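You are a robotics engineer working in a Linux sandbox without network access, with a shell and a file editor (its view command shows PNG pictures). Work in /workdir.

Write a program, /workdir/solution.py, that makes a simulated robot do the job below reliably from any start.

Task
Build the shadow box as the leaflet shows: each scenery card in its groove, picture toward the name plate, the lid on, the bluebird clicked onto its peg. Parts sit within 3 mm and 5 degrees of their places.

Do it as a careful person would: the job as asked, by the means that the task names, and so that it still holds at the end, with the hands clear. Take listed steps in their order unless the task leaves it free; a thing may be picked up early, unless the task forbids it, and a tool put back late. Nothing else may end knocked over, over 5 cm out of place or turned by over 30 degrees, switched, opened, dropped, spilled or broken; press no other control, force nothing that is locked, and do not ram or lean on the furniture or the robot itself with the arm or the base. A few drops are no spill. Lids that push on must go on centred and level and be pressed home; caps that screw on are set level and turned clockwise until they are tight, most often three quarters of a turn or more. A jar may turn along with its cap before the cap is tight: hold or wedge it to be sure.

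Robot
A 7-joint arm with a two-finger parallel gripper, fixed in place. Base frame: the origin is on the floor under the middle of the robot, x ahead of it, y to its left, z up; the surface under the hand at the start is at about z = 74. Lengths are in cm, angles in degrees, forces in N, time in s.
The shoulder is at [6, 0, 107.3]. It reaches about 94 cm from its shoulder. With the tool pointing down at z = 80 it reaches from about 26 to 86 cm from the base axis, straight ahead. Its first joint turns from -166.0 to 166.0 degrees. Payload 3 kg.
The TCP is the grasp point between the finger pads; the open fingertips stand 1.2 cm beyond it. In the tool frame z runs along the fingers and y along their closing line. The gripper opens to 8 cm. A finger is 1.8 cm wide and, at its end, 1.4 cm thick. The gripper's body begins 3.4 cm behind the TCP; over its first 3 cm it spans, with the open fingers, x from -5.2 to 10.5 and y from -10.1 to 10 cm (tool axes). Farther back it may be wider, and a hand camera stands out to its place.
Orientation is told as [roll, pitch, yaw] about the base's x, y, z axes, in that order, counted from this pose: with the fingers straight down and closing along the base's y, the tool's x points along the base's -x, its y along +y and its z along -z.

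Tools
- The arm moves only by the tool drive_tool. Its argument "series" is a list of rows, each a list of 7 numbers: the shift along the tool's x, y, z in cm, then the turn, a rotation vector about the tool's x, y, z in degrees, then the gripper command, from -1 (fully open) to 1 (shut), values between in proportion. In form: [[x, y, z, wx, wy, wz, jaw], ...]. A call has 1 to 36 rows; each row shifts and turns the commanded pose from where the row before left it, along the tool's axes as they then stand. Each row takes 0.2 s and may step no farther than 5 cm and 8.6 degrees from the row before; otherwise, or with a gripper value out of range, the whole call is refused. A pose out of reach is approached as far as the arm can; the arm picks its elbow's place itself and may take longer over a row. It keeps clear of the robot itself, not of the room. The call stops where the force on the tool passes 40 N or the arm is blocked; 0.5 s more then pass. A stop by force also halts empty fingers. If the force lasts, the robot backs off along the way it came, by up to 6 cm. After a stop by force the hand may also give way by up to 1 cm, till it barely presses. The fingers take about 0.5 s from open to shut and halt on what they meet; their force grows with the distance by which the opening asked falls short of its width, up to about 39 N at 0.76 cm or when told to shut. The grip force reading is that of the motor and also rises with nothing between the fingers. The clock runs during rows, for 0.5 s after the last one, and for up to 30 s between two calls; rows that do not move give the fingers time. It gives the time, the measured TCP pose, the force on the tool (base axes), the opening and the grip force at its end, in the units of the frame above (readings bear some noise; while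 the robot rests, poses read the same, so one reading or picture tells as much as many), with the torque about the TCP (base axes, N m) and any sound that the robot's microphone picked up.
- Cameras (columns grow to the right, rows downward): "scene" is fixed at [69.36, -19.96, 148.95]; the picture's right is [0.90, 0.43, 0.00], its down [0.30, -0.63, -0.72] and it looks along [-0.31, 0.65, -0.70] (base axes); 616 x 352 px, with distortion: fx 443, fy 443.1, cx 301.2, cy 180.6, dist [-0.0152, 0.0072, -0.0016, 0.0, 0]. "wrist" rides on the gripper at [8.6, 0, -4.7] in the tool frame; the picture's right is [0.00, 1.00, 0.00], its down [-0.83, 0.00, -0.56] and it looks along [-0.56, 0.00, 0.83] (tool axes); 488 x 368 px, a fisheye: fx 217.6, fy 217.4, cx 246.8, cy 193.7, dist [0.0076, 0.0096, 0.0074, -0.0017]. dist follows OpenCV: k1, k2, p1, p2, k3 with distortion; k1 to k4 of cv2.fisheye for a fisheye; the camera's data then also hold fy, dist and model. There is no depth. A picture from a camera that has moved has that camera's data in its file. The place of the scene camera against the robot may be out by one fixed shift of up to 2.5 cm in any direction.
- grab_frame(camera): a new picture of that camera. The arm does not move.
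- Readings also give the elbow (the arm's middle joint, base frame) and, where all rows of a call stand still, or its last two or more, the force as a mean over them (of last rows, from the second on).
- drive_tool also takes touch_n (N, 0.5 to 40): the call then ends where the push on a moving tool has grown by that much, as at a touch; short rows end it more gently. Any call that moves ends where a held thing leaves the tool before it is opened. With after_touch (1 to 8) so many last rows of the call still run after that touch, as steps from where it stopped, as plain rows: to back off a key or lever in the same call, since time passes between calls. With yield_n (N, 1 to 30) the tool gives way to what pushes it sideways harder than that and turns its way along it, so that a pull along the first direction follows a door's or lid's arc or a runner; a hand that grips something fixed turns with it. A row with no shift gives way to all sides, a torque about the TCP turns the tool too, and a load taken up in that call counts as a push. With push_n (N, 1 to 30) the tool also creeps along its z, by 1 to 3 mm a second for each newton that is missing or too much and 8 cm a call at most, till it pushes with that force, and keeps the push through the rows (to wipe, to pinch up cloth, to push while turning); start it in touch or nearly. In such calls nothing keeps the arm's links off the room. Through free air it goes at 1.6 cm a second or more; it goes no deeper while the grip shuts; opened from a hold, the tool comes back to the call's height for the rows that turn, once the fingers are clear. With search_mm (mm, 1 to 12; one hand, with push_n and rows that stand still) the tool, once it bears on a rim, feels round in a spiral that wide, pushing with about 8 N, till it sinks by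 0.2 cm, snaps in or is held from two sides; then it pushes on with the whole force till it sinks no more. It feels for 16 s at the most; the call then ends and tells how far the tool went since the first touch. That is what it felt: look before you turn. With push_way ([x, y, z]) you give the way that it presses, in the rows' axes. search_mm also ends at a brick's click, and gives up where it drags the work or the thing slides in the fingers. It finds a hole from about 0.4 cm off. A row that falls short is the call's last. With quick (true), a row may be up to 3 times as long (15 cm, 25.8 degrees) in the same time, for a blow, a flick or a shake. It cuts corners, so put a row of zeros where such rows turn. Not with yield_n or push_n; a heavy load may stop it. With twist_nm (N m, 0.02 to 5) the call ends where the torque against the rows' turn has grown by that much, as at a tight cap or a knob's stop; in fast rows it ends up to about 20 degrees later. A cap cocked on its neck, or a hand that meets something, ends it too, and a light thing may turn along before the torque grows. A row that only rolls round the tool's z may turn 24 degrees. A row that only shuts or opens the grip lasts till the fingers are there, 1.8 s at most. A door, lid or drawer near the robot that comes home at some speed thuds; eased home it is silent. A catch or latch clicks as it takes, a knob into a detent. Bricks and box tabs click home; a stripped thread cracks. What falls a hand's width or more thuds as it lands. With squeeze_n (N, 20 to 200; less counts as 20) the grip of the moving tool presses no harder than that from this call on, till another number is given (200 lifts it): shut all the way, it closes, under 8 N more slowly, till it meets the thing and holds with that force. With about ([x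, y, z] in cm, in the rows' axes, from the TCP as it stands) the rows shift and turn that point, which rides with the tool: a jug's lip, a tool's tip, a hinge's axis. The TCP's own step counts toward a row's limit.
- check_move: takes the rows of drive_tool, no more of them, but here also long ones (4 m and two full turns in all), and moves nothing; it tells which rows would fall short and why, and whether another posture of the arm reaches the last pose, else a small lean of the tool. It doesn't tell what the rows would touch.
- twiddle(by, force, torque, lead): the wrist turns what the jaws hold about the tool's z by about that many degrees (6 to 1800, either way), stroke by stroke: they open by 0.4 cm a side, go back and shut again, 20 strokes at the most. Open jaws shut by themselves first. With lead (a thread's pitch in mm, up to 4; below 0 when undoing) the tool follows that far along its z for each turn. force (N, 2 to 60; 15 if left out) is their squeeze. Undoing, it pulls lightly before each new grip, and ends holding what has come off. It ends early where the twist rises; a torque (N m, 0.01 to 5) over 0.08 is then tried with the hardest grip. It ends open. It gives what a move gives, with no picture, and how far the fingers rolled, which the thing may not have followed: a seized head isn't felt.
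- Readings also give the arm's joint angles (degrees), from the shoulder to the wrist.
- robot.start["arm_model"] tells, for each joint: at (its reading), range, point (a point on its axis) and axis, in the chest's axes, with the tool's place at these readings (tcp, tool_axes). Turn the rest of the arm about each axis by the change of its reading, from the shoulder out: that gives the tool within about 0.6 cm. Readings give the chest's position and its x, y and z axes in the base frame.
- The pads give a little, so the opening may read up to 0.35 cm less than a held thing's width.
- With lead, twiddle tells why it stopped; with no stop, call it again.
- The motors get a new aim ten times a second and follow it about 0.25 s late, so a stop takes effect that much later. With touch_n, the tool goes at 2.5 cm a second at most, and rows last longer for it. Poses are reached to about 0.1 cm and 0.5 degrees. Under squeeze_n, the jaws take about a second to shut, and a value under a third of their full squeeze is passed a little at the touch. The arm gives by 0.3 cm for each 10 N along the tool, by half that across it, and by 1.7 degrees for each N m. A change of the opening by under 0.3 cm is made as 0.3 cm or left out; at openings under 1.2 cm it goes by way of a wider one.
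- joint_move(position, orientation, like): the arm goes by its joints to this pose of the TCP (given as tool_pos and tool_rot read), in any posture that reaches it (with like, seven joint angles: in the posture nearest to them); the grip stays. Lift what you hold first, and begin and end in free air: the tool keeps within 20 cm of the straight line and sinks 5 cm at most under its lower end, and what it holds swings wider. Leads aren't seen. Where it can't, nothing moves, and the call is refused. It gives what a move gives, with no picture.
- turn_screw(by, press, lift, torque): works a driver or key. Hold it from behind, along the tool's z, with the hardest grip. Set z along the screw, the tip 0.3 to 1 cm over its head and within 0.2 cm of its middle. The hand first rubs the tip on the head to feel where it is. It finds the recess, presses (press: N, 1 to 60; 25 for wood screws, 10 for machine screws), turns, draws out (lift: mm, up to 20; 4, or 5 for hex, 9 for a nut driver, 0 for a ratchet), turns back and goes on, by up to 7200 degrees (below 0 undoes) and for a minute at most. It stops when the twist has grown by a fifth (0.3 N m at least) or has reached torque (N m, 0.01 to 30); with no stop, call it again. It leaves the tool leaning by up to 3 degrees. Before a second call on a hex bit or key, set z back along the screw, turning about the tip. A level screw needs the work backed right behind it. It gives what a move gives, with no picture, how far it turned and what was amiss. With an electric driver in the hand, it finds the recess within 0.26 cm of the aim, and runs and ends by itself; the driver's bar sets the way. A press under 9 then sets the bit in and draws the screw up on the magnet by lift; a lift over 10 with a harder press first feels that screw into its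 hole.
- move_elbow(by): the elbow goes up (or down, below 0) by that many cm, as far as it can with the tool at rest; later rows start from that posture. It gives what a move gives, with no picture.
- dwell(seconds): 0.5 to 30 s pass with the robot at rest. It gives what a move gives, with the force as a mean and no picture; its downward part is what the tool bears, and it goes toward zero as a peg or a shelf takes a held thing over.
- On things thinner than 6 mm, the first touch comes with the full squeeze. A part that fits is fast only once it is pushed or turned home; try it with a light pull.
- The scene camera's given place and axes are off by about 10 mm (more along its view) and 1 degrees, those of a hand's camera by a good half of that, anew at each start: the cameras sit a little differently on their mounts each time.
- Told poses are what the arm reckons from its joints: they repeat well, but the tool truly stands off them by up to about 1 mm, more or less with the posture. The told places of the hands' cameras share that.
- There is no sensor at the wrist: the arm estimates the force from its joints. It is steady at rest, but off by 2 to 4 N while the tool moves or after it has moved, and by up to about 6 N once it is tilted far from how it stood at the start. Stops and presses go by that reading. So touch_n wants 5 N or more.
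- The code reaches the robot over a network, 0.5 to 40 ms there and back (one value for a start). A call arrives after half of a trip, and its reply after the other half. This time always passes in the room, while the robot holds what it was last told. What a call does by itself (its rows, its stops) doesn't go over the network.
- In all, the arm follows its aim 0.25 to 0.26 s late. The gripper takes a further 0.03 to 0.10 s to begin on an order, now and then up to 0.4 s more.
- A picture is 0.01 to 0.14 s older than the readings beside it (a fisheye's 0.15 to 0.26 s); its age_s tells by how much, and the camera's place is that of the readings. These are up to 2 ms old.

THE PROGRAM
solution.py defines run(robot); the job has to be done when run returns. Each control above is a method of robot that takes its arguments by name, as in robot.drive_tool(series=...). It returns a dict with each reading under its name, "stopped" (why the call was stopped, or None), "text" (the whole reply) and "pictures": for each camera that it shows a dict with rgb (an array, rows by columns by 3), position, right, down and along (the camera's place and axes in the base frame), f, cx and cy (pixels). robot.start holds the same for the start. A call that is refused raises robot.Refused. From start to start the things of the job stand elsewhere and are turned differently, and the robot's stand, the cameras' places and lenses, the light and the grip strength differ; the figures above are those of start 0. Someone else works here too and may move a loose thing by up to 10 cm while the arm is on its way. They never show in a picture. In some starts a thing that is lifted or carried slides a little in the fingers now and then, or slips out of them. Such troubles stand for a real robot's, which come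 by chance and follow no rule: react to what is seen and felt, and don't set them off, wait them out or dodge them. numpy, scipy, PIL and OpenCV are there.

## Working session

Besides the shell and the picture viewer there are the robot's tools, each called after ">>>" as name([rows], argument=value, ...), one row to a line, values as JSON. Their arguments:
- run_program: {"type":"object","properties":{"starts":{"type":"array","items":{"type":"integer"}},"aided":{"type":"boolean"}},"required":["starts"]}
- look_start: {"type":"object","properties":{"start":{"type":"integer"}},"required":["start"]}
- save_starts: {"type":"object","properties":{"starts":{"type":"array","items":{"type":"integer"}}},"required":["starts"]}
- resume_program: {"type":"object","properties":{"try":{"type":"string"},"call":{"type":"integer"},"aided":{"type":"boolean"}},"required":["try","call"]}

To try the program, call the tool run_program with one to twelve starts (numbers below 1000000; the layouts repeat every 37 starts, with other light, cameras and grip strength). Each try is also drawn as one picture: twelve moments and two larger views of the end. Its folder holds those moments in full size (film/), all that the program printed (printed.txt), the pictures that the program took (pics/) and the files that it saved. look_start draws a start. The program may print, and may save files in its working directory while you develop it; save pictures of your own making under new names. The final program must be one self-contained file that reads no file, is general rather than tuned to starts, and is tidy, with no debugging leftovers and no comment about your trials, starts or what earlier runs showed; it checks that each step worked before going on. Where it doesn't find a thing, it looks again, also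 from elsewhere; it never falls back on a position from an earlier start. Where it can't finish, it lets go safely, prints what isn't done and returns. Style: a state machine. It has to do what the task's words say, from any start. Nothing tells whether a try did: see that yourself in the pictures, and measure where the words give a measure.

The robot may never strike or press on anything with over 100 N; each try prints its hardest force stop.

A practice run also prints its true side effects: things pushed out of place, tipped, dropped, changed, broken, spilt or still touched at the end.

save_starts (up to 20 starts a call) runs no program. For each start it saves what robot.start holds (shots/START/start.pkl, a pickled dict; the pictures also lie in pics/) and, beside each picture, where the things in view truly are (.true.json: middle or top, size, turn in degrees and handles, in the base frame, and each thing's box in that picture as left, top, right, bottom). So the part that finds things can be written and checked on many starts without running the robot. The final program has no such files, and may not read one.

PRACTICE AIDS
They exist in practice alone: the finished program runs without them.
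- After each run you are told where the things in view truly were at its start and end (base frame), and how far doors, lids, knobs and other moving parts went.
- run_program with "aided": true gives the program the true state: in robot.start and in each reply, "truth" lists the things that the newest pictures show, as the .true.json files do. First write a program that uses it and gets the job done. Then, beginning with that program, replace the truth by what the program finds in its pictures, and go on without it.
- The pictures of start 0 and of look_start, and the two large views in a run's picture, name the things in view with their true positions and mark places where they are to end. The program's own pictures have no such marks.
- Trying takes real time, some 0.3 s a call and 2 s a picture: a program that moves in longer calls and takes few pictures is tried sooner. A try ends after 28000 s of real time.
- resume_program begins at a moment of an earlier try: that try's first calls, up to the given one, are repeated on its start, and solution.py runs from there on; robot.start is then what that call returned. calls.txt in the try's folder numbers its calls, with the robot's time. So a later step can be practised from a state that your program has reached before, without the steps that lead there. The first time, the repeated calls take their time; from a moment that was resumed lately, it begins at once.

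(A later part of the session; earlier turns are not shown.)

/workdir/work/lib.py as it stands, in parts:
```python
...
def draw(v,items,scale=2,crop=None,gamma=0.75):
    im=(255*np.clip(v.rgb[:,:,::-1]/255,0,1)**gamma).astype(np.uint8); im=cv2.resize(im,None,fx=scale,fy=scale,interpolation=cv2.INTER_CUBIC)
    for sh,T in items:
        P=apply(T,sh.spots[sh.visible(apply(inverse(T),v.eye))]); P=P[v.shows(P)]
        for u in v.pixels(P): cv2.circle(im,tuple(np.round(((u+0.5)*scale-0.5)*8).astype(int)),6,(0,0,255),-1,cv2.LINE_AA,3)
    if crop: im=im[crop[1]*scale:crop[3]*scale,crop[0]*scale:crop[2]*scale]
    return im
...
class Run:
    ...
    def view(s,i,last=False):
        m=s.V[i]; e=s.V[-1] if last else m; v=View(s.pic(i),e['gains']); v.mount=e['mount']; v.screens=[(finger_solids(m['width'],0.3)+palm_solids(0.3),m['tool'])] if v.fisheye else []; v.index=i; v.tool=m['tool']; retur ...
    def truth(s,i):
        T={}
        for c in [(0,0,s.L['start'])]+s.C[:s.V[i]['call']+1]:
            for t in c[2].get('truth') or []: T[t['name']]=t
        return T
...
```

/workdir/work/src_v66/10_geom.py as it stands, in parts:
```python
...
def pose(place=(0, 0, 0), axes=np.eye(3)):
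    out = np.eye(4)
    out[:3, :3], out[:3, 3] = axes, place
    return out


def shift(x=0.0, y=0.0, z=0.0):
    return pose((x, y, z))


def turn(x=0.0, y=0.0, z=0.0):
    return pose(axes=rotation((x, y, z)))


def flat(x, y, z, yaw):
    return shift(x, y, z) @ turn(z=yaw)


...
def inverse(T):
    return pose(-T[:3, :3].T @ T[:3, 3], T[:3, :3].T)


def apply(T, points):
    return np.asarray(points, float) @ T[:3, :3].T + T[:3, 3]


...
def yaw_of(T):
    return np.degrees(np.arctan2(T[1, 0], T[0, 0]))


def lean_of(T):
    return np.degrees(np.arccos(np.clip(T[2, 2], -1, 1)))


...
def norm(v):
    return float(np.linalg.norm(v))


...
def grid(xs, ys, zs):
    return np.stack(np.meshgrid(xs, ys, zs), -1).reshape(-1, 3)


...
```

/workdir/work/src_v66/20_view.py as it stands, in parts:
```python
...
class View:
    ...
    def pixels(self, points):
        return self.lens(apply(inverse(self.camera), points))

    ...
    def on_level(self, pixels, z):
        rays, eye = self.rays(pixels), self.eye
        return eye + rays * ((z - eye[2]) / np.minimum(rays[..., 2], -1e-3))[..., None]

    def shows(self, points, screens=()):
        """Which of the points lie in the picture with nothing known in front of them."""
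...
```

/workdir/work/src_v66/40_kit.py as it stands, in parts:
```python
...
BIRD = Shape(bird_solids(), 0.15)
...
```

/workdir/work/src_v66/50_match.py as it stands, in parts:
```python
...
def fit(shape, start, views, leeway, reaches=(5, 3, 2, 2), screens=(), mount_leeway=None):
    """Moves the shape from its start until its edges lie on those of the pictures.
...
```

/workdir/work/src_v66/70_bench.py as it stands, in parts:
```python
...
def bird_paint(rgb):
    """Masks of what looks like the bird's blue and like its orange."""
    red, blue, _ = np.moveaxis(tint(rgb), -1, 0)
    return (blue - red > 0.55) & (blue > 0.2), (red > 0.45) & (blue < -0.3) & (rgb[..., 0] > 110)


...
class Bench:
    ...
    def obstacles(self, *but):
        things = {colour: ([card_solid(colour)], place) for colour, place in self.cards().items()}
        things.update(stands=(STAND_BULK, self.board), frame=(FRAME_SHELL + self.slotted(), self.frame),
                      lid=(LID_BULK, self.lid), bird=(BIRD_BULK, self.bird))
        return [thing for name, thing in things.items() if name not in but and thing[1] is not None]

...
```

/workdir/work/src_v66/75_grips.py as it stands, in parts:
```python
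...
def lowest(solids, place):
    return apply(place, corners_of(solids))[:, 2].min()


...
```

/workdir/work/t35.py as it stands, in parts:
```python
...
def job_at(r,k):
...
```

>>> run_program(starts=[3024,3025,3026,3027,3028,3029,3030,3031,3032,3033,3034,3035], aided=true)

```text
start 3024: the program ran to its end; ended at 468 s after 275 calls; force stops 0; side effects: none; picture: runs/067_start3024/film.png
truly, at the start (base frame, cm): shadow box frame middle [41.3, 50.5, 80.7], turned -45.0 degrees; blue scenery card middle [23.6, 81.8, 79.9], turned -45.0 degrees; purple scenery card middle [25.2, 60.6, 79.9], turned -45.0 degrees; teal scenery card middle [13.8, 71.8, 79.9], turned -45.0 degrees; green scenery card middle [35.0, 70.5, 79.9], turned -45.0 degrees; brown scenery card middle [20.2, 55.5, 79.9], turned -44.0 degrees; yellow scenery card middle [18.7, 76.8, 79.9], turned -45.0 degrees; red scenery card middle [30.0, 65.4, 79.9], turned -45.0 degrees; shadow box lid middle [62.2, 38.7, 77.1], turned -122.0 degrees; wooden bluebird middle [46.7, 28.7, 75.9], turned 151.0 degrees
truly, at the end (base frame, cm): shadow box frame middle [41.2, 50.5, 80.7], turned -44.0 degrees; blue scenery card middle [46.8, 56.3, 81.5], turned -44.0 degrees; purple scenery card middle [45.2, 54.6, 81.5], turned -44.0 degrees; teal scenery card middle [43.4, 52.9, 81.5], turned -44.0 degrees; green scenery card middle [41.8, 51.2, 81.5], turned -44.0 degrees; brown scenery card middle [40.1, 49.4, 81.5], turned -44.0 degrees; yellow scenery card middle [38.5, 47.8, 81.5], turned -44.0 degrees; red scenery card middle [36.8, 46.0, 81.5], turned -44.0 degrees; shadow box lid middle [41.9, 51.1, 88.0], turned 136.0 degrees; wooden bluebird middle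 [41.9, 51.1, 91.1], turned -44.0 degrees; shadow box project board middle [40.9, 50.1, 75.2], turned -45.0 degrees; shadow box leaflet middle [52.9, 81.0, 87.3], turned -47.0 degrees
The shadow box is built.
SETBACKS [] heard [('seek<peg_bird', 'snap')]
cpu 26 s, calls 275, views 67

start 3025: the program ran to its end; ended at 653 s after 354 calls; force stops 0; side effects: none; picture: runs/067_start3025/film.png
truly, at the start (base frame, cm): shadow box frame middle [43.1, 33.5, 80.7], turned -128.0 degrees; blue scenery card middle [23.2, 65.8, 79.9], turned -42.0 degrees; purple scenery card middle [25.7, 44.7, 79.9], turned -42.0 degrees; teal scenery card middle [13.8, 55.4, 79.9], turned -42.0 degrees; green scenery card middle [35.1, 55.1, 79.9], turned -42.0 degrees; brown scenery card middle [21.0, 39.4, 79.9], turned -42.0 degrees; yellow scenery card middle [18.5, 60.6, 79.9], turned -42.0 degrees; red scenery card middle [30.3, 49.8, 79.9], turned -42.0 degrees; shadow box lid middle [65.0, 20.7, 77.1], turned 79.0 degrees; wooden bluebird middle [61.0, -1.3, 75.9], turned 70.0 degrees; shadow box project board middle [41.8, 34.9, 75.2], turned -42.0 degrees
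truly, at the end (base frame, cm): shadow box frame middle [43.3, 35.1, 80.7], turned -135.0 degrees; blue scenery card middle [48.9, 29.3, 81.5], turned -135.0 degrees; purple scenery card middle [47.4, 31.1, 81.5], turned -135.0 degrees; teal scenery card middle [45.7, 32.8, 81.5], turned -135.0 degrees; green scenery card middle [44.0, 34.5, 81.5], turned -135.0 degrees; brown scenery card middle [42.3, 36.2, 81.5], turned -135.0 degrees; yellow scenery card middle [40.6, 37.8, 81.5], turned -135.0 degrees; red scenery card middle [38.9, 39.6, 81.5], turned -135.0 degrees; shadow box lid middle [44.0, 34.4, 88.0], turned -135.0 degrees; wooden bluebird middle [44.0, 34.4, 91.1], turned -135.0 degrees; shadow box project board middle [41.8, 35.0, 75.2], turned -42.0 degrees; shadow box leaflet middle [63.2, 55.5, 87.3], turned -46.0 degrees
The shadow box is built.
SETBACKS [('slot_card', 'brown', 'the card does not go into its groove'), ('slot_card', 'yellow', 'the card does not go into its groove'), ('slot_card', 'yellow', 'the card does not go into its groove'), ('pick_lid', 'lid', 'the lid is not where it was')] heard [('feel<peg_bird', 'snap')]
cpu 45 s, calls 354, views 86

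start 3026: the program ran to its end; ended at 585 s after 312 calls; force stops 0; side effects: none; picture: runs/067_start3026/film.png
truly, at the start (base frame, cm): shadow box frame middle [52.6, 44.1, 80.7], turned 143.0 degrees; blue scenery card middle [38.8, 76.7, 79.9], turned -44.0 degrees; purple scenery card middle [40.4, 55.5, 79.9], turned -44.0 degrees; teal scenery card middle [29.0, 66.7, 79.9], turned -44.0 degrees; green scenery card middle [50.2, 65.5, 79.9], turned -44.0 degrees; brown scenery card middle [35.4, 50.4, 79.9], turned -44.0 degrees; yellow scenery card middle [33.9, 71.7, 79.9], turned -44.0 degrees; red scenery card middle [45.2, 60.4, 79.9], turned -44.0 degrees; shadow box lid middle [72.5, 31.8, 77.1], turned -44.0 degrees; wooden bluebird middle [68.1, 11.2, 75.5], turned -41.0 degrees
truly, at the end (base frame, cm): shadow box frame middle [52.5, 44.1, 80.7], turned 143.0 degrees; blue scenery card middle [47.8, 37.6, 81.5], turned 143.0 degrees; purple scenery card middle [49.2, 39.5, 81.5], turned 143.0 degrees; teal scenery card middle [50.6, 41.4, 81.5], turned 143.0 degrees; green scenery card middle [52.0, 43.3, 81.5], turned 143.0 degrees; brown scenery card middle [53.5, 45.2, 81.5], turned 143.0 degrees; yellow scenery card middle [54.9, 47.2, 81.5], turned 143.0 degrees; red scenery card middle [56.3, 49.1, 81.5], turned 143.0 degrees; shadow box lid middle [52.1, 43.4, 88.0], turned -37.0 degrees; wooden bluebird middle [52.1, 43.4, 91.1], turned 143.0 degrees; shadow box project board middle [56.1, 45.1, 75.2], turned -44.0 degrees; shadow box leaflet middle [66.0, 75.4, 87.3], turned -46.0 degrees
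The shadow box is built.
SETBACKS [('peg_bird', 'bird', 'stopped in row 6: the held thing left the tool; the commanded pose is ')] heard [('peg_bird', 'thud'), ('seek<peg_bird', 'snap')]
cpu 30 s, calls 312, views 73

start 3027: the program ran to its end; ended at 421 s after 246 calls; force stops 0; side effects: none; picture: runs/067_start3027/film.png
truly, at the start (base frame, cm): shadow box frame middle [45.3, 41.6, 80.7], turned -45.0 degrees; blue scenery card middle [28.0, 73.0, 79.9], turned -45.0 degrees; purple scenery card middle [29.4, 51.8, 79.9], turned -45.0 degrees; teal scenery card middle [18.1, 63.1, 79.9], turned -45.0 degrees; green scenery card middle [39.3, 61.7, 79.9], turned -45.0 degrees; brown scenery card middle [24.3, 46.7, 79.9], turned -45.0 degrees; yellow scenery card middle [23.1, 68.1, 79.9], turned -45.0 degrees; red scenery card middle [34.2, 56.6, 79.9], turned -45.0 degrees; shadow box lid middle [59.2, 28.1, 77.1], turned 130.0 degrees; wooden bluebird middle [44.0, 18.4, 75.4], turned 129.0 degrees
truly, at the end (base frame, cm): shadow box frame middle [45.3, 41.5, 80.7], turned -45.0 degrees; blue scenery card middle [51.0, 47.2, 81.5], turned -45.0 degrees; purple scenery card middle [49.3, 45.5, 81.5], turned -45.0 degrees; teal scenery card middle [47.6, 43.8, 81.5], turned -45.0 degrees; green scenery card middle [45.9, 42.2, 81.5], turned -44.0 degrees; brown scenery card middle [44.2, 40.4, 81.5], turned -45.0 degrees; yellow scenery card middle [42.6, 38.8, 81.5], turned -45.0 degrees; red scenery card middle [40.9, 37.1, 81.5], turned -45.0 degrees; shadow box lid middle [46.1, 42.1, 88.0], turned 135.0 degrees; wooden bluebird middle [46.1, 42.1, 91.1], turned -45.0 degrees; shadow box project board middle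 [44.9, 41.1, 75.2], turned -45.0 degrees; shadow box leaflet middle [71.2, 56.9, 87.3], turned -39.0 degrees
The shadow box is built.
SETBACKS [] heard [('feel<peg_bird', 'snap')]
cpu 23 s, calls 246, views 63

start 3028: the program ran to its end; ended at 495 s after 274 calls; force stops 0; side effects: none; picture: runs/067_start3028/film.png
truly, at the start (base frame, cm): shadow box frame middle [50.9, 39.6, 80.7], turned -136.0 degrees; blue scenery card middle [37.1, 76.5, 79.9], turned -47.0 degrees; purple scenery card middle [38.0, 55.3, 79.9], turned -47.0 degrees; teal scenery card middle [27.0, 66.9, 79.9], turned -47.0 degrees; green scenery card middle [48.2, 64.9, 79.9], turned -47.0 degrees; brown scenery card middle [32.8, 50.4, 79.9], turned -46.0 degrees; yellow scenery card middle [32.1, 71.7, 79.9], turned -47.0 degrees; red scenery card middle [42.9, 60.0, 79.9], turned -47.0 degrees; shadow box lid middle [68.7, 20.2, 77.1], turned 135.0 degrees; wooden bluebird middle [74.5, 7.8, 75.8], turned 8.0 degrees; shadow box project board middle [53.3, 44.3, 75.2], turned -47.0 degrees
truly, at the end (base frame, cm): shadow box frame middle [51.2, 39.5, 80.7], turned -136.0 degrees; blue scenery card middle [56.9, 33.7, 81.5], turned -136.0 degrees; purple scenery card middle [55.2, 35.4, 81.5], turned -136.0 degrees; teal scenery card middle [53.5, 37.2, 81.5], turned -136.0 degrees; green scenery card middle [51.8, 38.9, 81.5], turned -136.0 degrees; brown scenery card middle [50.2, 40.6, 81.5], turned -136.0 degrees; yellow scenery card middle [48.5, 42.3, 81.5], turned -136.0 degrees; red scenery card middle [46.8, 44.0, 81.5], turned -136.0 degrees; shadow box lid middle [51.8, 38.8, 88.0], turned -135.0 degrees; wooden bluebird middle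 [51.8, 38.8, 91.1], turned -135.0 degrees; shadow box project board middle [53.3, 44.3, 75.2], turned -47.0 degrees; shadow box leaflet middle [83.6, 59.3, 87.3], turned -57.0 degrees
The shadow box is built.
SETBACKS [] heard [('feel<peg_bird', 'snap')]
cpu 27 s, calls 274, views 67

start 3029: the program ran to its end; ended at 475 s after 267 calls; force stops 0; side effects: none; picture: runs/067_start3029/film.png
truly, at the start (base frame, cm): shadow box frame middle [47.9, 42.2, 80.7], turned -124.0 degrees; blue scenery card middle [32.3, 75.3, 79.9], turned -48.0 degrees; purple scenery card middle [32.7, 54.1, 79.9], turned -48.0 degrees; teal scenery card middle [22.0, 65.9, 79.9], turned -48.0 degrees; green scenery card middle [43.1, 63.5, 79.9], turned -48.0 degrees; brown scenery card middle [27.4, 49.3, 79.9], turned -48.0 degrees; yellow scenery card middle [27.2, 70.6, 79.9], turned -48.0 degrees; red scenery card middle [37.8, 58.6, 79.9], turned -48.0 degrees; shadow box lid middle [63.3, 28.5, 77.1], turned -48.0 degrees; wooden bluebird middle [55.8, 14.7, 75.9], turned -147.0 degrees; shadow box project board middle [47.7, 42.7, 75.2], turned -48.0 degrees
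truly, at the end (base frame, cm): shadow box frame middle [48.0, 42.2, 80.7], turned -124.0 degrees; blue scenery card middle [54.7, 37.7, 81.5], turned -124.0 degrees; purple scenery card middle [52.8, 39.1, 81.5], turned -124.0 degrees; teal scenery card middle [50.8, 40.4, 81.5], turned -124.0 degrees; green scenery card middle [48.8, 41.7, 81.5], turned -124.0 degrees; brown scenery card middle [46.8, 43.0, 81.5], turned -124.0 degrees; yellow scenery card middle [44.8, 44.4, 81.5], turned -124.0 degrees; red scenery card middle [42.8, 45.8, 81.5], turned -124.0 degrees; shadow box lid middle [48.7, 41.8, 88.0], turned 56.0 degrees; wooden bluebird middle [48.7, 41.8, 91.1], turned -124.0 degrees; shadow box project board middle [47.7, 42.7, 75.2], turned -48.0 degrees; shadow box leaflet middle [70.7, 62.0, 87.3], turned -43.0 degrees
The shadow box is built.
SETBACKS [('pick_lid', 'lid', 'the lid is not where it was')] heard [('feel<peg_bird', 'snap')]
cpu 28 s, calls 267, views 68

start 3030: the program ran to its end; ended at 447 s after 266 calls; force stops 0; side effects: none; picture: runs/067_start3030/film.png
truly, at the start (base frame, cm): shadow box frame middle [33.9, 43.6, 80.7], turned -59.0 degrees; blue scenery card middle [22.1, 81.5, 79.9], turned -45.0 degrees; purple scenery card middle [23.6, 60.3, 79.9], turned -45.0 degrees; teal scenery card middle [12.2, 71.5, 79.9], turned -45.0 degrees; green scenery card middle [33.4, 70.2, 79.9], turned -45.0 degrees; brown scenery card middle [18.6, 55.2, 79.9], turned -45.0 degrees; yellow scenery card middle [17.1, 76.5, 79.9], turned -45.0 degrees; red scenery card middle [28.4, 65.1, 79.9], turned -45.0 degrees; shadow box lid middle [55.6, 36.4, 77.1], turned -45.0 degrees; wooden bluebird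 middle [48.6, 25.8, 75.9], turned 125.0 degrees; shadow box project board middle [39.2, 49.7, 75.2], turned -45.0 degrees
truly, at the end (base frame, cm): shadow box frame middle [34.1, 43.6, 80.7], turned -59.0 degrees; blue scenery card middle [41.0, 47.8, 81.5], turned -59.0 degrees; purple scenery card middle [38.9, 46.6, 81.5], turned -59.0 degrees; teal scenery card middle [37.0, 45.3, 81.5], turned -59.0 degrees; green scenery card middle [34.8, 44.1, 81.5], turned -59.0 degrees; brown scenery card middle [32.8, 42.8, 81.5], turned -59.0 degrees; yellow scenery card middle [30.7, 41.7, 81.5], turned -59.0 degrees; red scenery card middle [28.7, 40.5, 81.5], turned -59.0 degrees; shadow box lid middle [34.9, 44.0, 88.0], turned -59.0 degrees; wooden bluebird middle [34.9, 44.0, 91.1], turned -59.0 degrees; shadow box project board middle [39.2, 49.8, 75.2], turned -45.0 degrees
The shadow box is built.
SETBACKS [('pick_lid', 'lid', 'the lid is not where it was')] heard [('feel<peg_bird', 'snap')]
cpu 28 s, calls 266, views 68

start 3031: the program ran to its end; ended at 493 s after 261 calls; force stops 0; side effects: none; picture: runs/067_start3031/film.png
truly, at the start (base frame, cm): shadow box frame middle [51.6, 41.6, 80.7], turned 130.0 degrees; blue scenery card middle [33.9, 70.3, 79.9], turned -43.0 degrees; purple scenery card middle [36.0, 49.2, 79.9], turned -43.0 degrees; teal scenery card middle [24.3, 60.1, 79.9], turned -43.0 degrees; green scenery card middle [45.6, 59.4, 79.9], turned -43.0 degrees; brown scenery card middle [31.1, 44.0, 79.9], turned -43.0 degrees; yellow scenery card middle [29.1, 65.2, 79.9], turned -43.0 degrees; red scenery card middle [40.7, 54.1, 79.9], turned -43.0 degrees; shadow box lid middle [70.6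, 30.5, 77.1], turned 124.0 degrees; wooden bluebird middle [70.9, 5.3, 75.9], turned -29.0 degrees
truly, at the end (base frame, cm): shadow box frame middle [51.7, 41.5, 80.7], turned 130.0 degrees; blue scenery card middle [45.6, 36.3, 81.5], turned 130.0 degrees; purple scenery card middle [47.4, 37.8, 81.5], turned 130.0 degrees; teal scenery card middle [49.2, 39.3, 81.5], turned 130.0 degrees; green scenery card middle [51.0, 40.8, 81.5], turned 130.0 degrees; brown scenery card middle [52.9, 42.4, 81.5], turned 130.0 degrees; yellow scenery card middle [54.7, 44.0, 81.5], turned 130.0 degrees; red scenery card middle [56.5, 45.6, 81.5], turned 130.0 degrees; shadow box lid middle [51.1, 41.0, 88.0], turned 130.0 degrees; wooden bluebird middle [51.1, 41.0, 91.1], turned 129.0 degrees; shadow box project board middle [51.9, 39.1, 75.2], turned -43.0 degrees; shadow box leaflet middle [77.3, 60.3, 87.3], turned -54.0 degrees
The shadow box is built.
SETBACKS [('pick_lid', 'lid', 'the lid is not where it was')] heard [('press<press_bird', 'snap')]
cpu 27 s, calls 261, views 68

start 3032: the program ran to its end; ended at 618 s after 348 calls; force stops 0; side effects: none; picture: runs/067_start3032/film.png
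truly, at the start (base frame, cm): shadow box frame middle [42.0, 32.1, 80.7], turned -45.0 degrees; blue scenery card middle [24.6, 63.5, 79.9], turned -45.0 degrees; purple scenery card middle [26.0, 42.3, 79.9], turned -45.0 degrees; teal scenery card middle [14.7, 53.6, 79.9], turned -45.0 degrees; green scenery card middle [35.9, 52.2, 79.9], turned -45.0 degrees; brown scenery card middle [20.9, 37.3, 79.9], turned -45.0 degrees; yellow scenery card middle [19.6, 58.6, 79.9], turned -45.0 degrees; red scenery card middle [30.8, 47.1, 79.9], turned -45.0 degrees; shadow box lid middle [57.8, 18.3, 77.1], turned -45.0 degrees; wooden bluebird middle [63.5, -1.3, 75.9], turned 41.0 degrees; shadow box project board middle [41.6, 31.7, 75.2], turned -45.0 degrees
truly, at the end (base frame, cm): shadow box frame middle [41.9, 32.3, 80.7], turned -44.0 degrees; blue scenery card middle [47.6, 38.1, 81.5], turned -44.0 degrees; purple scenery card middle [45.9, 36.3, 81.5], turned -44.0 degrees; teal scenery card middle [44.1, 34.7, 81.5], turned -44.0 degrees; green scenery card middle [42.5, 33.0, 81.5], turned -44.0 degrees; brown scenery card middle [40.8, 31.3, 81.5], turned -44.0 degrees; yellow scenery card middle [39.2, 29.5, 81.5], turned -44.0 degrees; red scenery card middle [37.5, 27.8, 81.5], turned -44.0 degrees; shadow box lid middle [42.5, 33.0, 88.0], turned -44.0 degrees; wooden bluebird middle [42.5, 33.0, 91.1], turned -44.0 degrees; shadow box project board middle [41.6, 31.7, 75.2], turned -45.0 degrees; shadow box leaflet middle [61.4, 60.3, 87.3], turned -40.0 degrees
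The shadow box is built.
SETBACKS [('slot_card', 'purple', 'stopped in row 6: the held thing left the tool; the commanded pose is '), ('seat_lid', 'lid', 'stopped in row 3: the held thing left the tool; the commanded pose is '), ('seat_lid', 'lid', 'stopped in row 6: the held thing left the tool; the commanded pose is ')] heard [('slot_card', 'thud'), ('seat_lid', 'thud'), ('feel<peg_bird', 'snap')]
cpu 52 s, calls 348, views 83

start 3033: the program ran to its end; ended at 463 s after 256 calls; force stops 0; side effects: none; picture: runs/067_start3033/film.png
truly, at the start (base frame, cm): shadow box frame middle [35.8, 44.3, 80.7], turned 55.0 degrees; blue scenery card middle [19.1, 78.6, 79.9], turned -43.0 degrees; purple scenery card middle [21.3, 57.5, 79.9], turned -43.0 degrees; teal scenery card middle [9.6, 68.3, 79.9], turned -43.0 degrees; green scenery card middle [30.8, 67.7, 79.9], turned -43.0 degrees; brown scenery card middle [16.4, 52.2, 79.9], turned -43.0 degrees; yellow scenery card middle [14.3, 73.5, 79.9], turned -43.0 degrees; red scenery card middle [25.9, 62.4, 79.9], turned -43.0 degrees; shadow box lid middle [55.7, 35.3, 77.1], turned -48.0 degrees; wooden bluebird middle [47.0, 19.7, 75.9], turned -121.0 degrees; shadow box project board middle [37.2, 47.4, 75.2], turned -43.0 degrees
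truly, at the end (base frame, cm): shadow box frame middle [35.5, 44.4, 80.7], turned 55.0 degrees; blue scenery card middle [28.9, 49.0, 81.5], turned 55.0 degrees; purple scenery card middle [30.9, 47.6, 81.5], turned 55.0 degrees; teal scenery card middle [32.8, 46.2, 81.5], turned 55.0 degrees; green scenery card middle [34.7, 44.9, 81.5], turned 55.0 degrees; brown scenery card middle [36.8, 43.5, 81.5], turned 56.0 degrees; yellow scenery card middle [38.7, 42.1, 81.5], turned 55.0 degrees; red scenery card middle [40.6, 40.8, 81.5], turned 55.0 degrees; shadow box lid middle [34.7, 44.9, 88.0], turned 56.0 degrees; wooden bluebird middle [34.7, 44.9, 91.1], turned 56.0 degrees; shadow box project board middle [37.2, 47.4, 75.2], turned -43.0 degrees
The shadow box is built.
SETBACKS [] heard [('press<press_bird', 'snap')]
cpu 23 s, calls 256, views 63

start 3034: the program ran to its end; ended at 421 s after 245 calls; force stops 0; side effects: none; picture: runs/067_start3034/film.png
truly, at the start (base frame, cm): shadow box frame middle [41.5, 37.8, 80.7], turned -45.0 degrees; blue scenery card middle [24.1, 69.2, 79.9], turned -45.0 degrees; purple scenery card middle [25.5, 48.0, 79.9], turned -45.0 degrees; teal scenery card middle [14.2, 59.3, 79.9], turned -45.0 degrees; green scenery card middle [35.4, 57.9, 79.9], turned -45.0 degrees; brown scenery card middle [20.4, 42.9, 79.9], turned -45.0 degrees; yellow scenery card middle [19.1, 64.3, 79.9], turned -45.0 degrees; red scenery card middle [30.3, 52.8, 79.9], turned -45.0 degrees; shadow box lid middle [61.1, 25.5, 77.1], turned 26.0 degrees; wooden bluebird middle [44.6, 12.5, 75.8], turned 47.0 degrees; shadow box project board middle [41.0, 37.4, 75.2], turned -45.0 degrees
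truly, at the end (base frame, cm): shadow box frame middle [41.5, 37.7, 80.7], turned -45.0 degrees; blue scenery card middle [47.2, 43.5, 81.5], turned -45.0 degrees; purple scenery card middle [45.4, 41.8, 81.5], turned -45.0 degrees; teal scenery card middle [43.7, 40.1, 81.5], turned -45.0 degrees; green scenery card middle [42.1, 38.4, 81.5], turned -45.0 degrees; brown scenery card middle [40.4, 36.7, 81.5], turned -45.0 degrees; yellow scenery card middle [38.7, 35.1, 81.5], turned -45.0 degrees; red scenery card middle [37.0, 33.3, 81.5], turned -45.0 degrees; shadow box lid middle [42.1, 38.3, 88.0], turned -45.0 degrees; wooden bluebird middle [42.1, 38.3, 91.1], turned -45.0 degrees; shadow box project board middle [41.0, 37.4, 75.2], turned -45.0 degrees; shadow box leaflet middle [68.1, 54.3, 87.3], turned -35.0 degrees
The shadow box is built.
SETBACKS [] heard [('feel<peg_bird', 'snap')]
cpu 22 s, calls 245, views 63

start 3035: the program ran to its end; ended at 957 s after 558 calls; force stops 0; side effects: none; picture: runs/067_start3035/film.png
truly, at the start (base frame, cm): shadow box frame middle [43.7, 54.3, 80.7], turned -135.0 degrees; blue scenery card middle [19.9, 80.0, 79.9], turned -44.0 degrees; purple scenery card middle [21.6, 58.8, 79.9], turned -44.0 degrees; teal scenery card middle [10.1, 69.9, 79.9], turned -44.0 degrees; green scenery card middle [31.4, 68.9, 79.9], turned -44.0 degrees; brown scenery card middle [16.7, 53.7, 79.9], turned -44.0 degrees; yellow scenery card middle [15.0, 75.0, 79.9], turned -44.0 degrees; red scenery card middle [26.4, 63.7, 79.9], turned -44.0 degrees; shadow box lid middle [53.8, 35.3, 77.1], turned -44.0 degrees; wooden bluebird middle [55.3, 11.6, 75.9], turned 137.0 degrees
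truly, at the end (base frame, cm): shadow box frame middle [43.8, 54.3, 80.7], turned -135.0 degrees; blue scenery card middle [49.5, 48.7, 81.5], turned -135.0 degrees; purple scenery card middle [47.8, 50.4, 81.5], turned -135.0 degrees; teal scenery card middle [46.2, 52.0, 81.5], turned -136.0 degrees; green scenery card middle [44.5, 53.8, 81.5], turned -136.0 degrees; brown scenery card middle [42.8, 55.5, 81.5], turned -135.0 degrees; yellow scenery card middle [41.1, 57.1, 81.5], turned -135.0 degrees; red scenery card middle [39.4, 58.9, 81.5], turned -136.0 degrees; shadow box lid middle [44.4, 53.7, 88.0], turned -135.0 degrees; wooden bluebird middle [48.6, 41.7, 76.6], turned 123.0 degrees; shadow box project board middle [37.4, 48.4, 75.2], turned -44.0 degrees; shadow box leaflet middle [63.1, 67.9, 87.3], turned -35.0 degrees
Not done: bird
SETBACKS [('pick_card', 'blue', 'stopped in row 6: the held thing left the tool; the commanded pose is '), ('pinch_bird', 'bird', 'stopped in row 6: the held thing left the tool; the commanded pose is '), ('set_down_bird', 'bird', 'stopped in row 10: the held thing left the tool; the commanded pose is'), ('recover', 'bird', 'stopped in row 4: the held thing left the tool; the commanded pose is '), ('set_down_bird', 'bird', 'stopped in row 21: the held thing left the tool; the commanded pose is'), ('peg_bird', 'bird', 'stopped in row 21: the held thing left the tool; the commanded pose is'), ('find_bird', 'bird', 'the bird is not in sight'), ('pinch_bird', 'bird', 'the bird is out of reach'), ('find_bird', 'bird', 'the bird is not in sight'), ('find_bird', 'bird', 'the bird is not in sight'), ('find_bird', 'bird', 'the bird is not in sight'), ('find_bird', 'bird', 'the bird is not in sight'), ('find_bird', 'bird', 'the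 bird is not in sight')] heard [('overview<recover', 'thud'), ('set_down_bird', 'thud'), ('peg_bird', 'thud')]
cpu 76 s, calls 558, views 157
```

```bash
cd /workdir; awk '/== .* pick_lid/{f=1} f' runs/067_start3035/trace.txt | grep "^==\|SETBACK\|fit BIRD" | awk '/fit BIRD/{ if ($(NF-2)>best) {best=$(NF-2); line=$0}; next} {if (line!="") print line; line=""; best=0; print}' | sed -e 's/moved \[[^]]*\]//' | cut -c1-135 | tail -52
```

```text
!! SETBACK set_down_bird bird stopped in row 10: the held thing left the tool; the commanded pose is now the measured one
== [38] recover bird @298
!! SETBACK recover bird stopped in row 4: the held thing left the tool; the commanded pose is now the measured one
== [39] recover bird @304
== [40] find_bird bird @314
  fit BIRD v[78, 79] fit_bird<look_at_bird<search_bird at [61.38 27.76 76.1 ] yaw 52.43 lean 98.73  score 0.87 n 631
== [41] pinch_bird bird @319
  fit BIRD v[80] pinch_bird at [61.39 27.71 76.25] yaw 52.66 lean 99.54  score 0.81 n 280
== [42] set_down_bird bird @328
  fit BIRD v[81] refit_load<set_down_bird at [61.37 27.78 80.3 ] yaw 52.15 lean 99.47  score 0.93 n 242
!! SETBACK set_down_bird bird stopped in row 21: the held thing left the tool; the commanded pose is now the measured one
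== [43] recover bird @331
== [44] find_bird bird @341
  fit BIRD v[85, 86] fit_bird<look_at_bird<search_bird at [55.96 28.45 76.19] yaw -21.25 lean 98.57  score 0.93 n 622
== [45] pinch_bird bird @346
  fit BIRD v[87] pinch_bird at [55.97 28.43 76.27] yaw -20.78 lean 99.64  score 0.85 n 280
== [46] set_down_bird bird @355
  fit BIRD v[88] refit_load<set_down_bird at [56.03 28.5  80.3 ] yaw -21.22 lean 99.48  score 0.92 n 241
== [47] find_bird bird @362
  fit BIRD v[89, 90] fit_bird<look_at_bird<search_bird at [55.41 25.88 74.9 ] yaw 30.90 lean 1.13  score 0.87 n 591
== [48] pick_bird bird @367
  fit BIRD v[91] pick_bird at [55.46 25.91 74.92] yaw 30.81 lean 0.01  score 0.80 n 183
== [49] peg_bird bird @375
!! SETBACK peg_bird bird stopped in row 21: the held thing left the tool; the commanded pose is now the measured one
== [50] recover bird @376
== [51] find_bird bird @386
!! SETBACK find_bird bird the bird is not in sight
== [52] recover bird @401
== [53] find_bird bird @410
  fit BIRD v[108, 109] fit_bird<look_at_bird<search_bird at [48.28 42.37 74.03] yaw -55.46 lean 12.11  score 0.57 n 530
== [54] pick_bird bird @425
== [55] pinch_bird bird @425
!! SETBACK pinch_bird bird the bird is out of reach
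== [56] recover bird @425
== [57] find_bird bird @434
!! SETBACK find_bird bird the bird is not in sight
== [58] recover bird @449
== [59] find_bird bird @458
!! SETBACK find_bird bird the bird is not in sight
== [60] recover bird @473
== [61] find_bird bird @482
!! SETBACK find_bird bird the bird is not in sight
== [62] recover bird @502
== [63] find_bird bird @513
!! SETBACK find_bird bird the bird is not in sight
== [64] recover bird @528
== [65] find_bird bird @537
  fit BIRD v[155, 156] fit_bird<look_at_bird<search_bird at [49.52 40.34 78.6 ] yaw 123.32 lean 62.88  score 0.57 n 626
== [66] tip_bird bird @552
== [67] find_bird bird @556
!! SETBACK find_bird bird the bird is not in sight
== [68] give_up bird @556
```

View /workdir/runs/067_start3035/film.png

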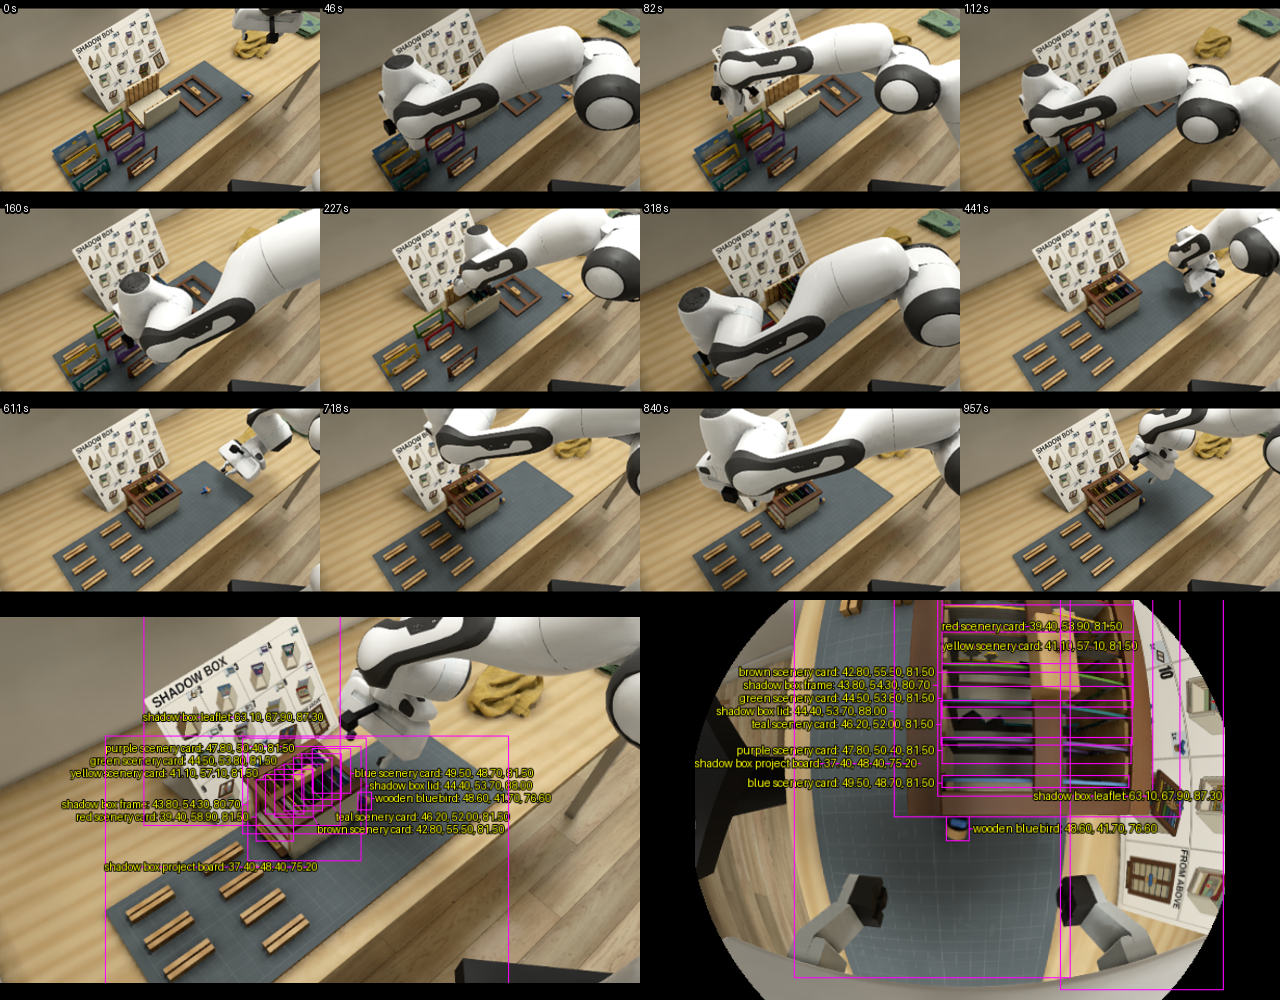

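```bash
cd /workdir/work && cat > t94.py <<'E'
from t35 import *
r=Run('067_start3035')
for k in (51,53,57,59,61,63,65):
    job=job_at(r,k); print(k,[np.round(l,1).tolist() for l in job.bench.leads])
t=[x for x in r.truth(156) ] if isinstance(r.truth(156),list) else r.truth(156)
print([ (k,v) for k,v in t.items() if 'bird' in k] if isinstance(t,dict) else [x for x in t if 'bird' in x['name']])
P=np.array([48.6,41.7,76.6]); ims=[]
for i,v in enumerate(r.V):
    if i>=92 and 'look_at_bird' in v['where']:
        V=r.view(i); u=V.pixels(P[None])[0]
        if 60<u[0]<430 and 60<u[1]<310 and norm(V.eye-P)<27:
            im=draw(V,[],3,(int(u[0])-45,int(u[1])-45,int(u[0])+45,int(u[1])+45)); cv2.putText(im,str(i),(3,15),0,0.6,(255,255,255),2); ims.append(im)
print(len(ims)); ims=ims[:10]; ims+= [ims[0]*0]*(10-len(ims))
cv2.imwrite('v.png',np.vstack([np.hstack(ims[:5]),np.hstack(ims[5:])]))
print('bird in frame',apply(inverse(job.bench.frame),P))
E
python3 t94.py; grep -n "BIRD" ../src/40_kit.py; grep -n "^FRAME_\|^LID_" ../src/40_kit.py
```

```text
51 [[48.4, 43.1, 75.9], [44.4, 53.7, 91.4], [53.2, 39.1, 75.9], [52.6, 47.7, 75.9], [45.2, 47.6, 87.7]]
53 [[48.4, 42.7, 75.9], [44.4, 53.8, 91.3], [52.9, 38.3, 75.9], [52.2, 47.7, 75.9], [46.0, 40.0, 87.7]]
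57 [[47.0, 43.0, 75.9], [44.5, 53.8, 91.3], [51.3, 38.5, 75.9], [51.7, 47.1, 75.9], [45.5, 48.1, 87.6]]
59 [[48.4, 42.7, 75.9], [44.4, 53.8, 91.3], [52.7, 38.2, 75.9], [53.1, 46.8, 75.9], [45.6, 47.2, 87.6]]
61 [[48.1, 42.7, 75.9], [44.4, 53.7, 91.4], [52.4, 38.2, 75.9], [12.0, 42.4, 75.9], [48.4, 42.2, 87.7]]
63 [[48.4, 43.1, 75.9], [44.4, 53.8, 91.3], [53.2, 39.1, 75.9], [52.6, 47.7, 75.9], [45.3, 47.6, 87.6]]
65 [[48.4, 42.7, 75.9], [44.4, 53.8, 91.3], [52.9, 38.4, 75.9], [52.2, 47.7, 75.9], [45.9, 39.8, 87.7]]
[('wooden bluebird', {'name': 'wooden bluebird', 'centre': [48.6, 41.7, 76.6], 'size': [4.8, 2.2, 3.6], 'yaw': 123.0, 'tilt': 66, 'foot_top_z': [73.7, 79.6]})]
14
bird in frame [ 5.48 11.55  1.58]
13:BIRD_BLUE, BIRD_WING, BIRD_BREAST = (70, 120, 185), (50, 78, 145), (215, 115, 50)
28:BIRD_HEIGHT, BIRD_THICKNESS, BIRD_TIPS = 3.65, 1.4, 3.0
29:BIRD_LYING = 99.0  # how far the bird is tipped over when it lies on its side
30:BIRD_ON_EDGE = (-65, 67, 186)  # and when it rests on its tail, its beak or its back
120:BIRD_OUTLINE = [
127:BIRD_PATCHES = [
128:    (BIRD_WING, [(-1.38, 2.38), (-1.08, 2.7), (0.2, 2.74), (0.55, 2.55), (-0.55, 2.04), (-1.05, 2.08)]),
129:    (BIRD_BREAST, [(0.2, 1.85), (0.38, 2.3), (0.75, 2.55), (1.2, 2.57), (1.58, 2.32), (1.39, 1.84),
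136:    half = BIRD_THICKNESS / 2
138:    solids += [Solid(outline, 1, -half, half, BIRD_BLUE) for outline in BIRD_OUTLINE]
139:    for colour, outline in BIRD_PATCHES:
174:BIRD_BULK = [box((-2.5, 2.4), (-1.1, 1.1), (0, BIRD_HEIGHT))]
186:BIRD = Shape(bird_solids(), 0.15)
187:ROUGH_BIRD = Shape(BIRD.solids, 0.4)
24:FRAME_HEIGHT, FRAME_FLOOR = 11.7, 1.55
26:LID_SKIRT, LID_TOP, LID_BLOCK, LID_PEG = 0.8, 1.2, 3.4, 4.4
27:LID_SEAT = FRAME_HEIGHT - LID_SKIRT
170:FRAME_BULK = [box((-7.6, 7.6), (-8.6, 8.6), (0, FRAME_HEIGHT)), box((-6, 6), (-10.4, -8.6), (0, 1.3))]
171:FRAME_WALLS = [box((s * 5.96, s * 7.6), (-8.6, 8.6), (0, FRAME_HEIGHT)) for s in (-1, 1)]
172:FRAME_SHELL = [*FRAME_WALLS, box((-6, 6), (-10.4, 8.6), (0, FRAME_FLOOR))]
173:LID_BULK = [box((-8.2, 8.2), (-9.2, 9.2), (0, LID_TOP)), box((-1.1, 1.1), (-2.4, 2.4), (0, LID_PEG))]
```

View /workdir/work/v.png

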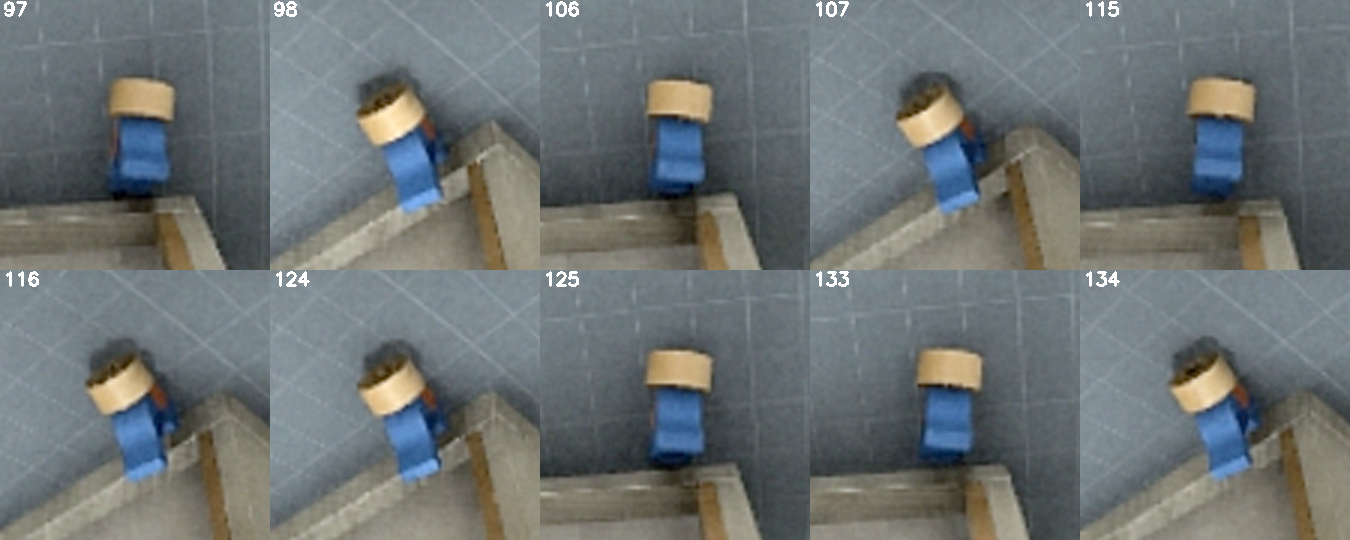

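```bash
cd /workdir/work && cat > t95.py <<'E'
from t35 import *
r=Run('067_start3035'); job=job_at(r,51); b=job.bench
screens=b.obstacles('bird','stands'); spot=b.leads[0]
for i in (97,98,106,107,115,116):
    view=r.view(i)
    pixels = grid(np.arange(view.rgb.shape[1]), np.arange(view.rgb.shape[0]), 0)[:, :2]
    points = view.on_level(pixels[np.logical_or(*bird_paint(view.rgb)).ravel()], spot[2] + 0.7)
    points = points[np.linalg.norm(points - spot, axis=1) < 5]
    print(i,len(points),view.shows(points,screens).sum(),view.shows(points).sum(),'eye in frame',apply(inverse(b.frame),view.eye), 'u',view.pixels(spot[None]))
V=[r.view(97),r.view(98)]
T=flat(48.6,41.7,76.6,123)@turn(y=66)@shift(z=-1.8)
for T in (flat(48.6,41.7,76.6,123)@turn(y=66)@shift(z=-1.8),):
    s=fit(BIRD,T,V,(0.5,0.5,0.5,12,12,12),(8,5,3,2,2),screens); print(s.score,s.count,s.pose[:3,3],yaw_of(s.pose),lean_of(s.pose), lowest(BIRD.solids,s.pose))
    ims=[]
    for v in V:
        u=v.pixels(np.array([[48.6,41.7,76.6]]))[0]; ims.append(draw(v,[(BIRD,s.pose)],5,(int(u[0])-45,int(u[1])-45,int(u[0])+45,int(u[1])+45)))
    cv2.imwrite('v.png',np.hstack(ims))
E
python3 t95.py; grep -n "^def fit(" -A62 ../src/50_match.py; sed -n 118,143p ../src/40_kit.py; grep -c "fit BIRD v\[97" ../runs/067_start3035/trace.txt
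```

```text
97 415 415 415 eye in frame [ 3.67 18.36 23.06] u [[263.03 193.8 ]]
98 371 371 371 eye in frame [14.91 26.21 17.9 ] u [[296.13 160.34]]
106 399 399 399 eye in frame [ 4.54 18.66 23.15] u [[256.13 196.61]]
107 371 371 371 eye in frame [15.74 26.36 17.85] u [[292.38 164.38]]
115 407 407 407 eye in frame [ 5.6  17.49 23.09] u [[244.02 187.  ]]
116 379 379 379 eye in frame [16.51 25.54 17.77] u [[278.84 165.9 ]]
0.7196619174023919 589 [49.55 40.3  75.97] 124.13858964910527 66.9858748128357 74.93774525792207
49:def fit(shape, start, views, leeway, reaches=(5, 3, 2, 2), screens=(), mount_leeway=None):
50-    """Moves the shape from its start until its edges lie on those of the pictures.
51-
52-    leeway holds the spread expected along and about the shape's axes. With mount_leeway the
53-    camera's seat on the hand is solved for too, and left in the views. The score is the share
54-    of the expected edges that the pictures bear out.
55-    """
56-    spread = np.array([*leeway, *(mount_leeway or ())], float)
57-    x, mount = np.zeros(len(spread)), views[0].mount
58-
59-    def placed(x):
60-        if mount_leeway:
61-            for view in views:
62-                view.mount = mount @ nudge(x[6:])
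63-        return start @ nudge(x[:6])
64-
65-    def misses(x):
66-        place = placed(x)
67-        return np.concatenate([np.sum((view.pixels(apply(place, e.spots)) - e.pixels) * e.normals, 1)
68-                               for view, e in zip(views, edges)])
69-
70-    for reach in reaches:
71-        place = placed(x)
72-        edges = [match_edges(view, shape, place, reach, screens) for view in views]
73-        weights, miss = np.concatenate([e.weights for e in edges]), misses(x)
74-        slopes = np.stack([(misses(x + 1e-3 * axis) - miss) / 1e-3 for axis in np.eye(len(x))], 1)
75-        step = np.zeros(len(x))
76-        for _ in range(8):
77-            w = weights / (1 + ((miss + slopes @ step) / max(0.4, reach / 4)) ** 2)
78-            step = -np.linalg.solve(slopes.T @ (slopes * w[:, None]) + np.diag(spread ** -2.0),
79-                                    slopes.T @ (w * miss) + x / spread ** 2)
80-        x = x + step
81-    expected = sum(e.expected for e in edges)
82-    score = np.sum(np.minimum(2 * weights, 1) * (np.abs(misses(x)) < 0.8)) / max(expected, 1)
83-    return Sighting(placed(x), float(score), expected)
84-
85-
86-class Plan:
87-    """A grid of points on a level plane, for looking at pictures as if from straight above."""
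88-
89-    def __init__(self, place, half_length, half_width, cell):
90-        self.place, self.cell = place, cell
91-        self.xs, self.ys = np.arange(-half_length, half_length, cell), np.arange(-half_width, half_width, cell)
92-        x, y = np.meshgrid(self.xs, self.ys)
93-        self.points = apply(place, np.stack([x, y, 0 * x], -1))
94-
95-    def picture(self, view, screens=()):
96-        return view.sample(view.pixels(self.points)), view.shows(self.points, screens)
97-
98-    def pose_at(self, row, column, yaw):
99-        return self.place @ flat(self.xs[column], self.ys[row], 0, yaw)
100-
101-
102-def correlate(image, kernel):
103-    return cv2.filter2D(np.float32(image), -1, np.float32(kernel), borderType=cv2.BORDER_CONSTANT)
104-
105-
106-def peaks(scores, plan, yaws, count, apart):
107-    """The poses of the best scores (by yaw, row and column), each well apart from the others."""
108-    scores, out, cells = scores.copy(), [], int(apart / plan.cell)
109-    for _ in range(count):
110-        k, row, column = np.unravel_index(scores.argmax(), scores.shape)
111-        out.append(plan.pose_at(row, column, yaws[k]))


BIRD_OUTLINE = [
    [(-2.48, 2.93), (-2.42, 3.22), (-2.25, 3.33), (-2.02, 3.25), (-1.15, 2.74), (-1.45, 2.33), (-2.3, 2.73)],
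    [(-1.45, 2.33), (-1.15, 2.74), (0.2, 2.76), (1.7, 2.58), (1.58, 2.24), (1.4, 1.83), (1.15, 1.48),
     (0.8, 1.22), (-0.4, 1.2), (-0.8, 1.4), (-1.1, 1.68)],
    [(0.2, 2.76), (0.65, 3.43), (0.95, 3.65), (1.3, 3.69), (1.55, 3.58), (1.85, 3.25), (1.85, 2.8), (1.7, 2.58)],
    [(1.85, 3.25), (2.4, 3.0), (1.85, 2.8)],
]
BIRD_PATCHES = [
    (BIRD_WING, [(-1.38, 2.38), (-1.08, 2.7), (0.2, 2.74), (0.55, 2.55), (-0.55, 2.04), (-1.05, 2.08)]),
    (BIRD_BREAST, [(0.2, 1.85), (0.38, 2.3), (0.75, 2.55), (1.2, 2.57), (1.58, 2.32), (1.39, 1.84),
                   (1.14, 1.49), (0.79, 1.23), (0.45, 1.22), (0.26, 1.5)]),
]


def bird_solids():
    """Origin at the mouth of the socket; the beak points along x."""
    half = BIRD_THICKNESS / 2
    solids = [cylinder(1.1, 0, 1.2, WOOD, 24)]
    solids += [Solid(outline, 1, -half, half, BIRD_BLUE) for outline in BIRD_OUTLINE]
    for colour, outline in BIRD_PATCHES:
        solids += [Solid(outline, 1, *sorted((s * (half - 0.002), s * (half + 0.002))), colour) for s in (-1, 1)]
    return solids


0
```

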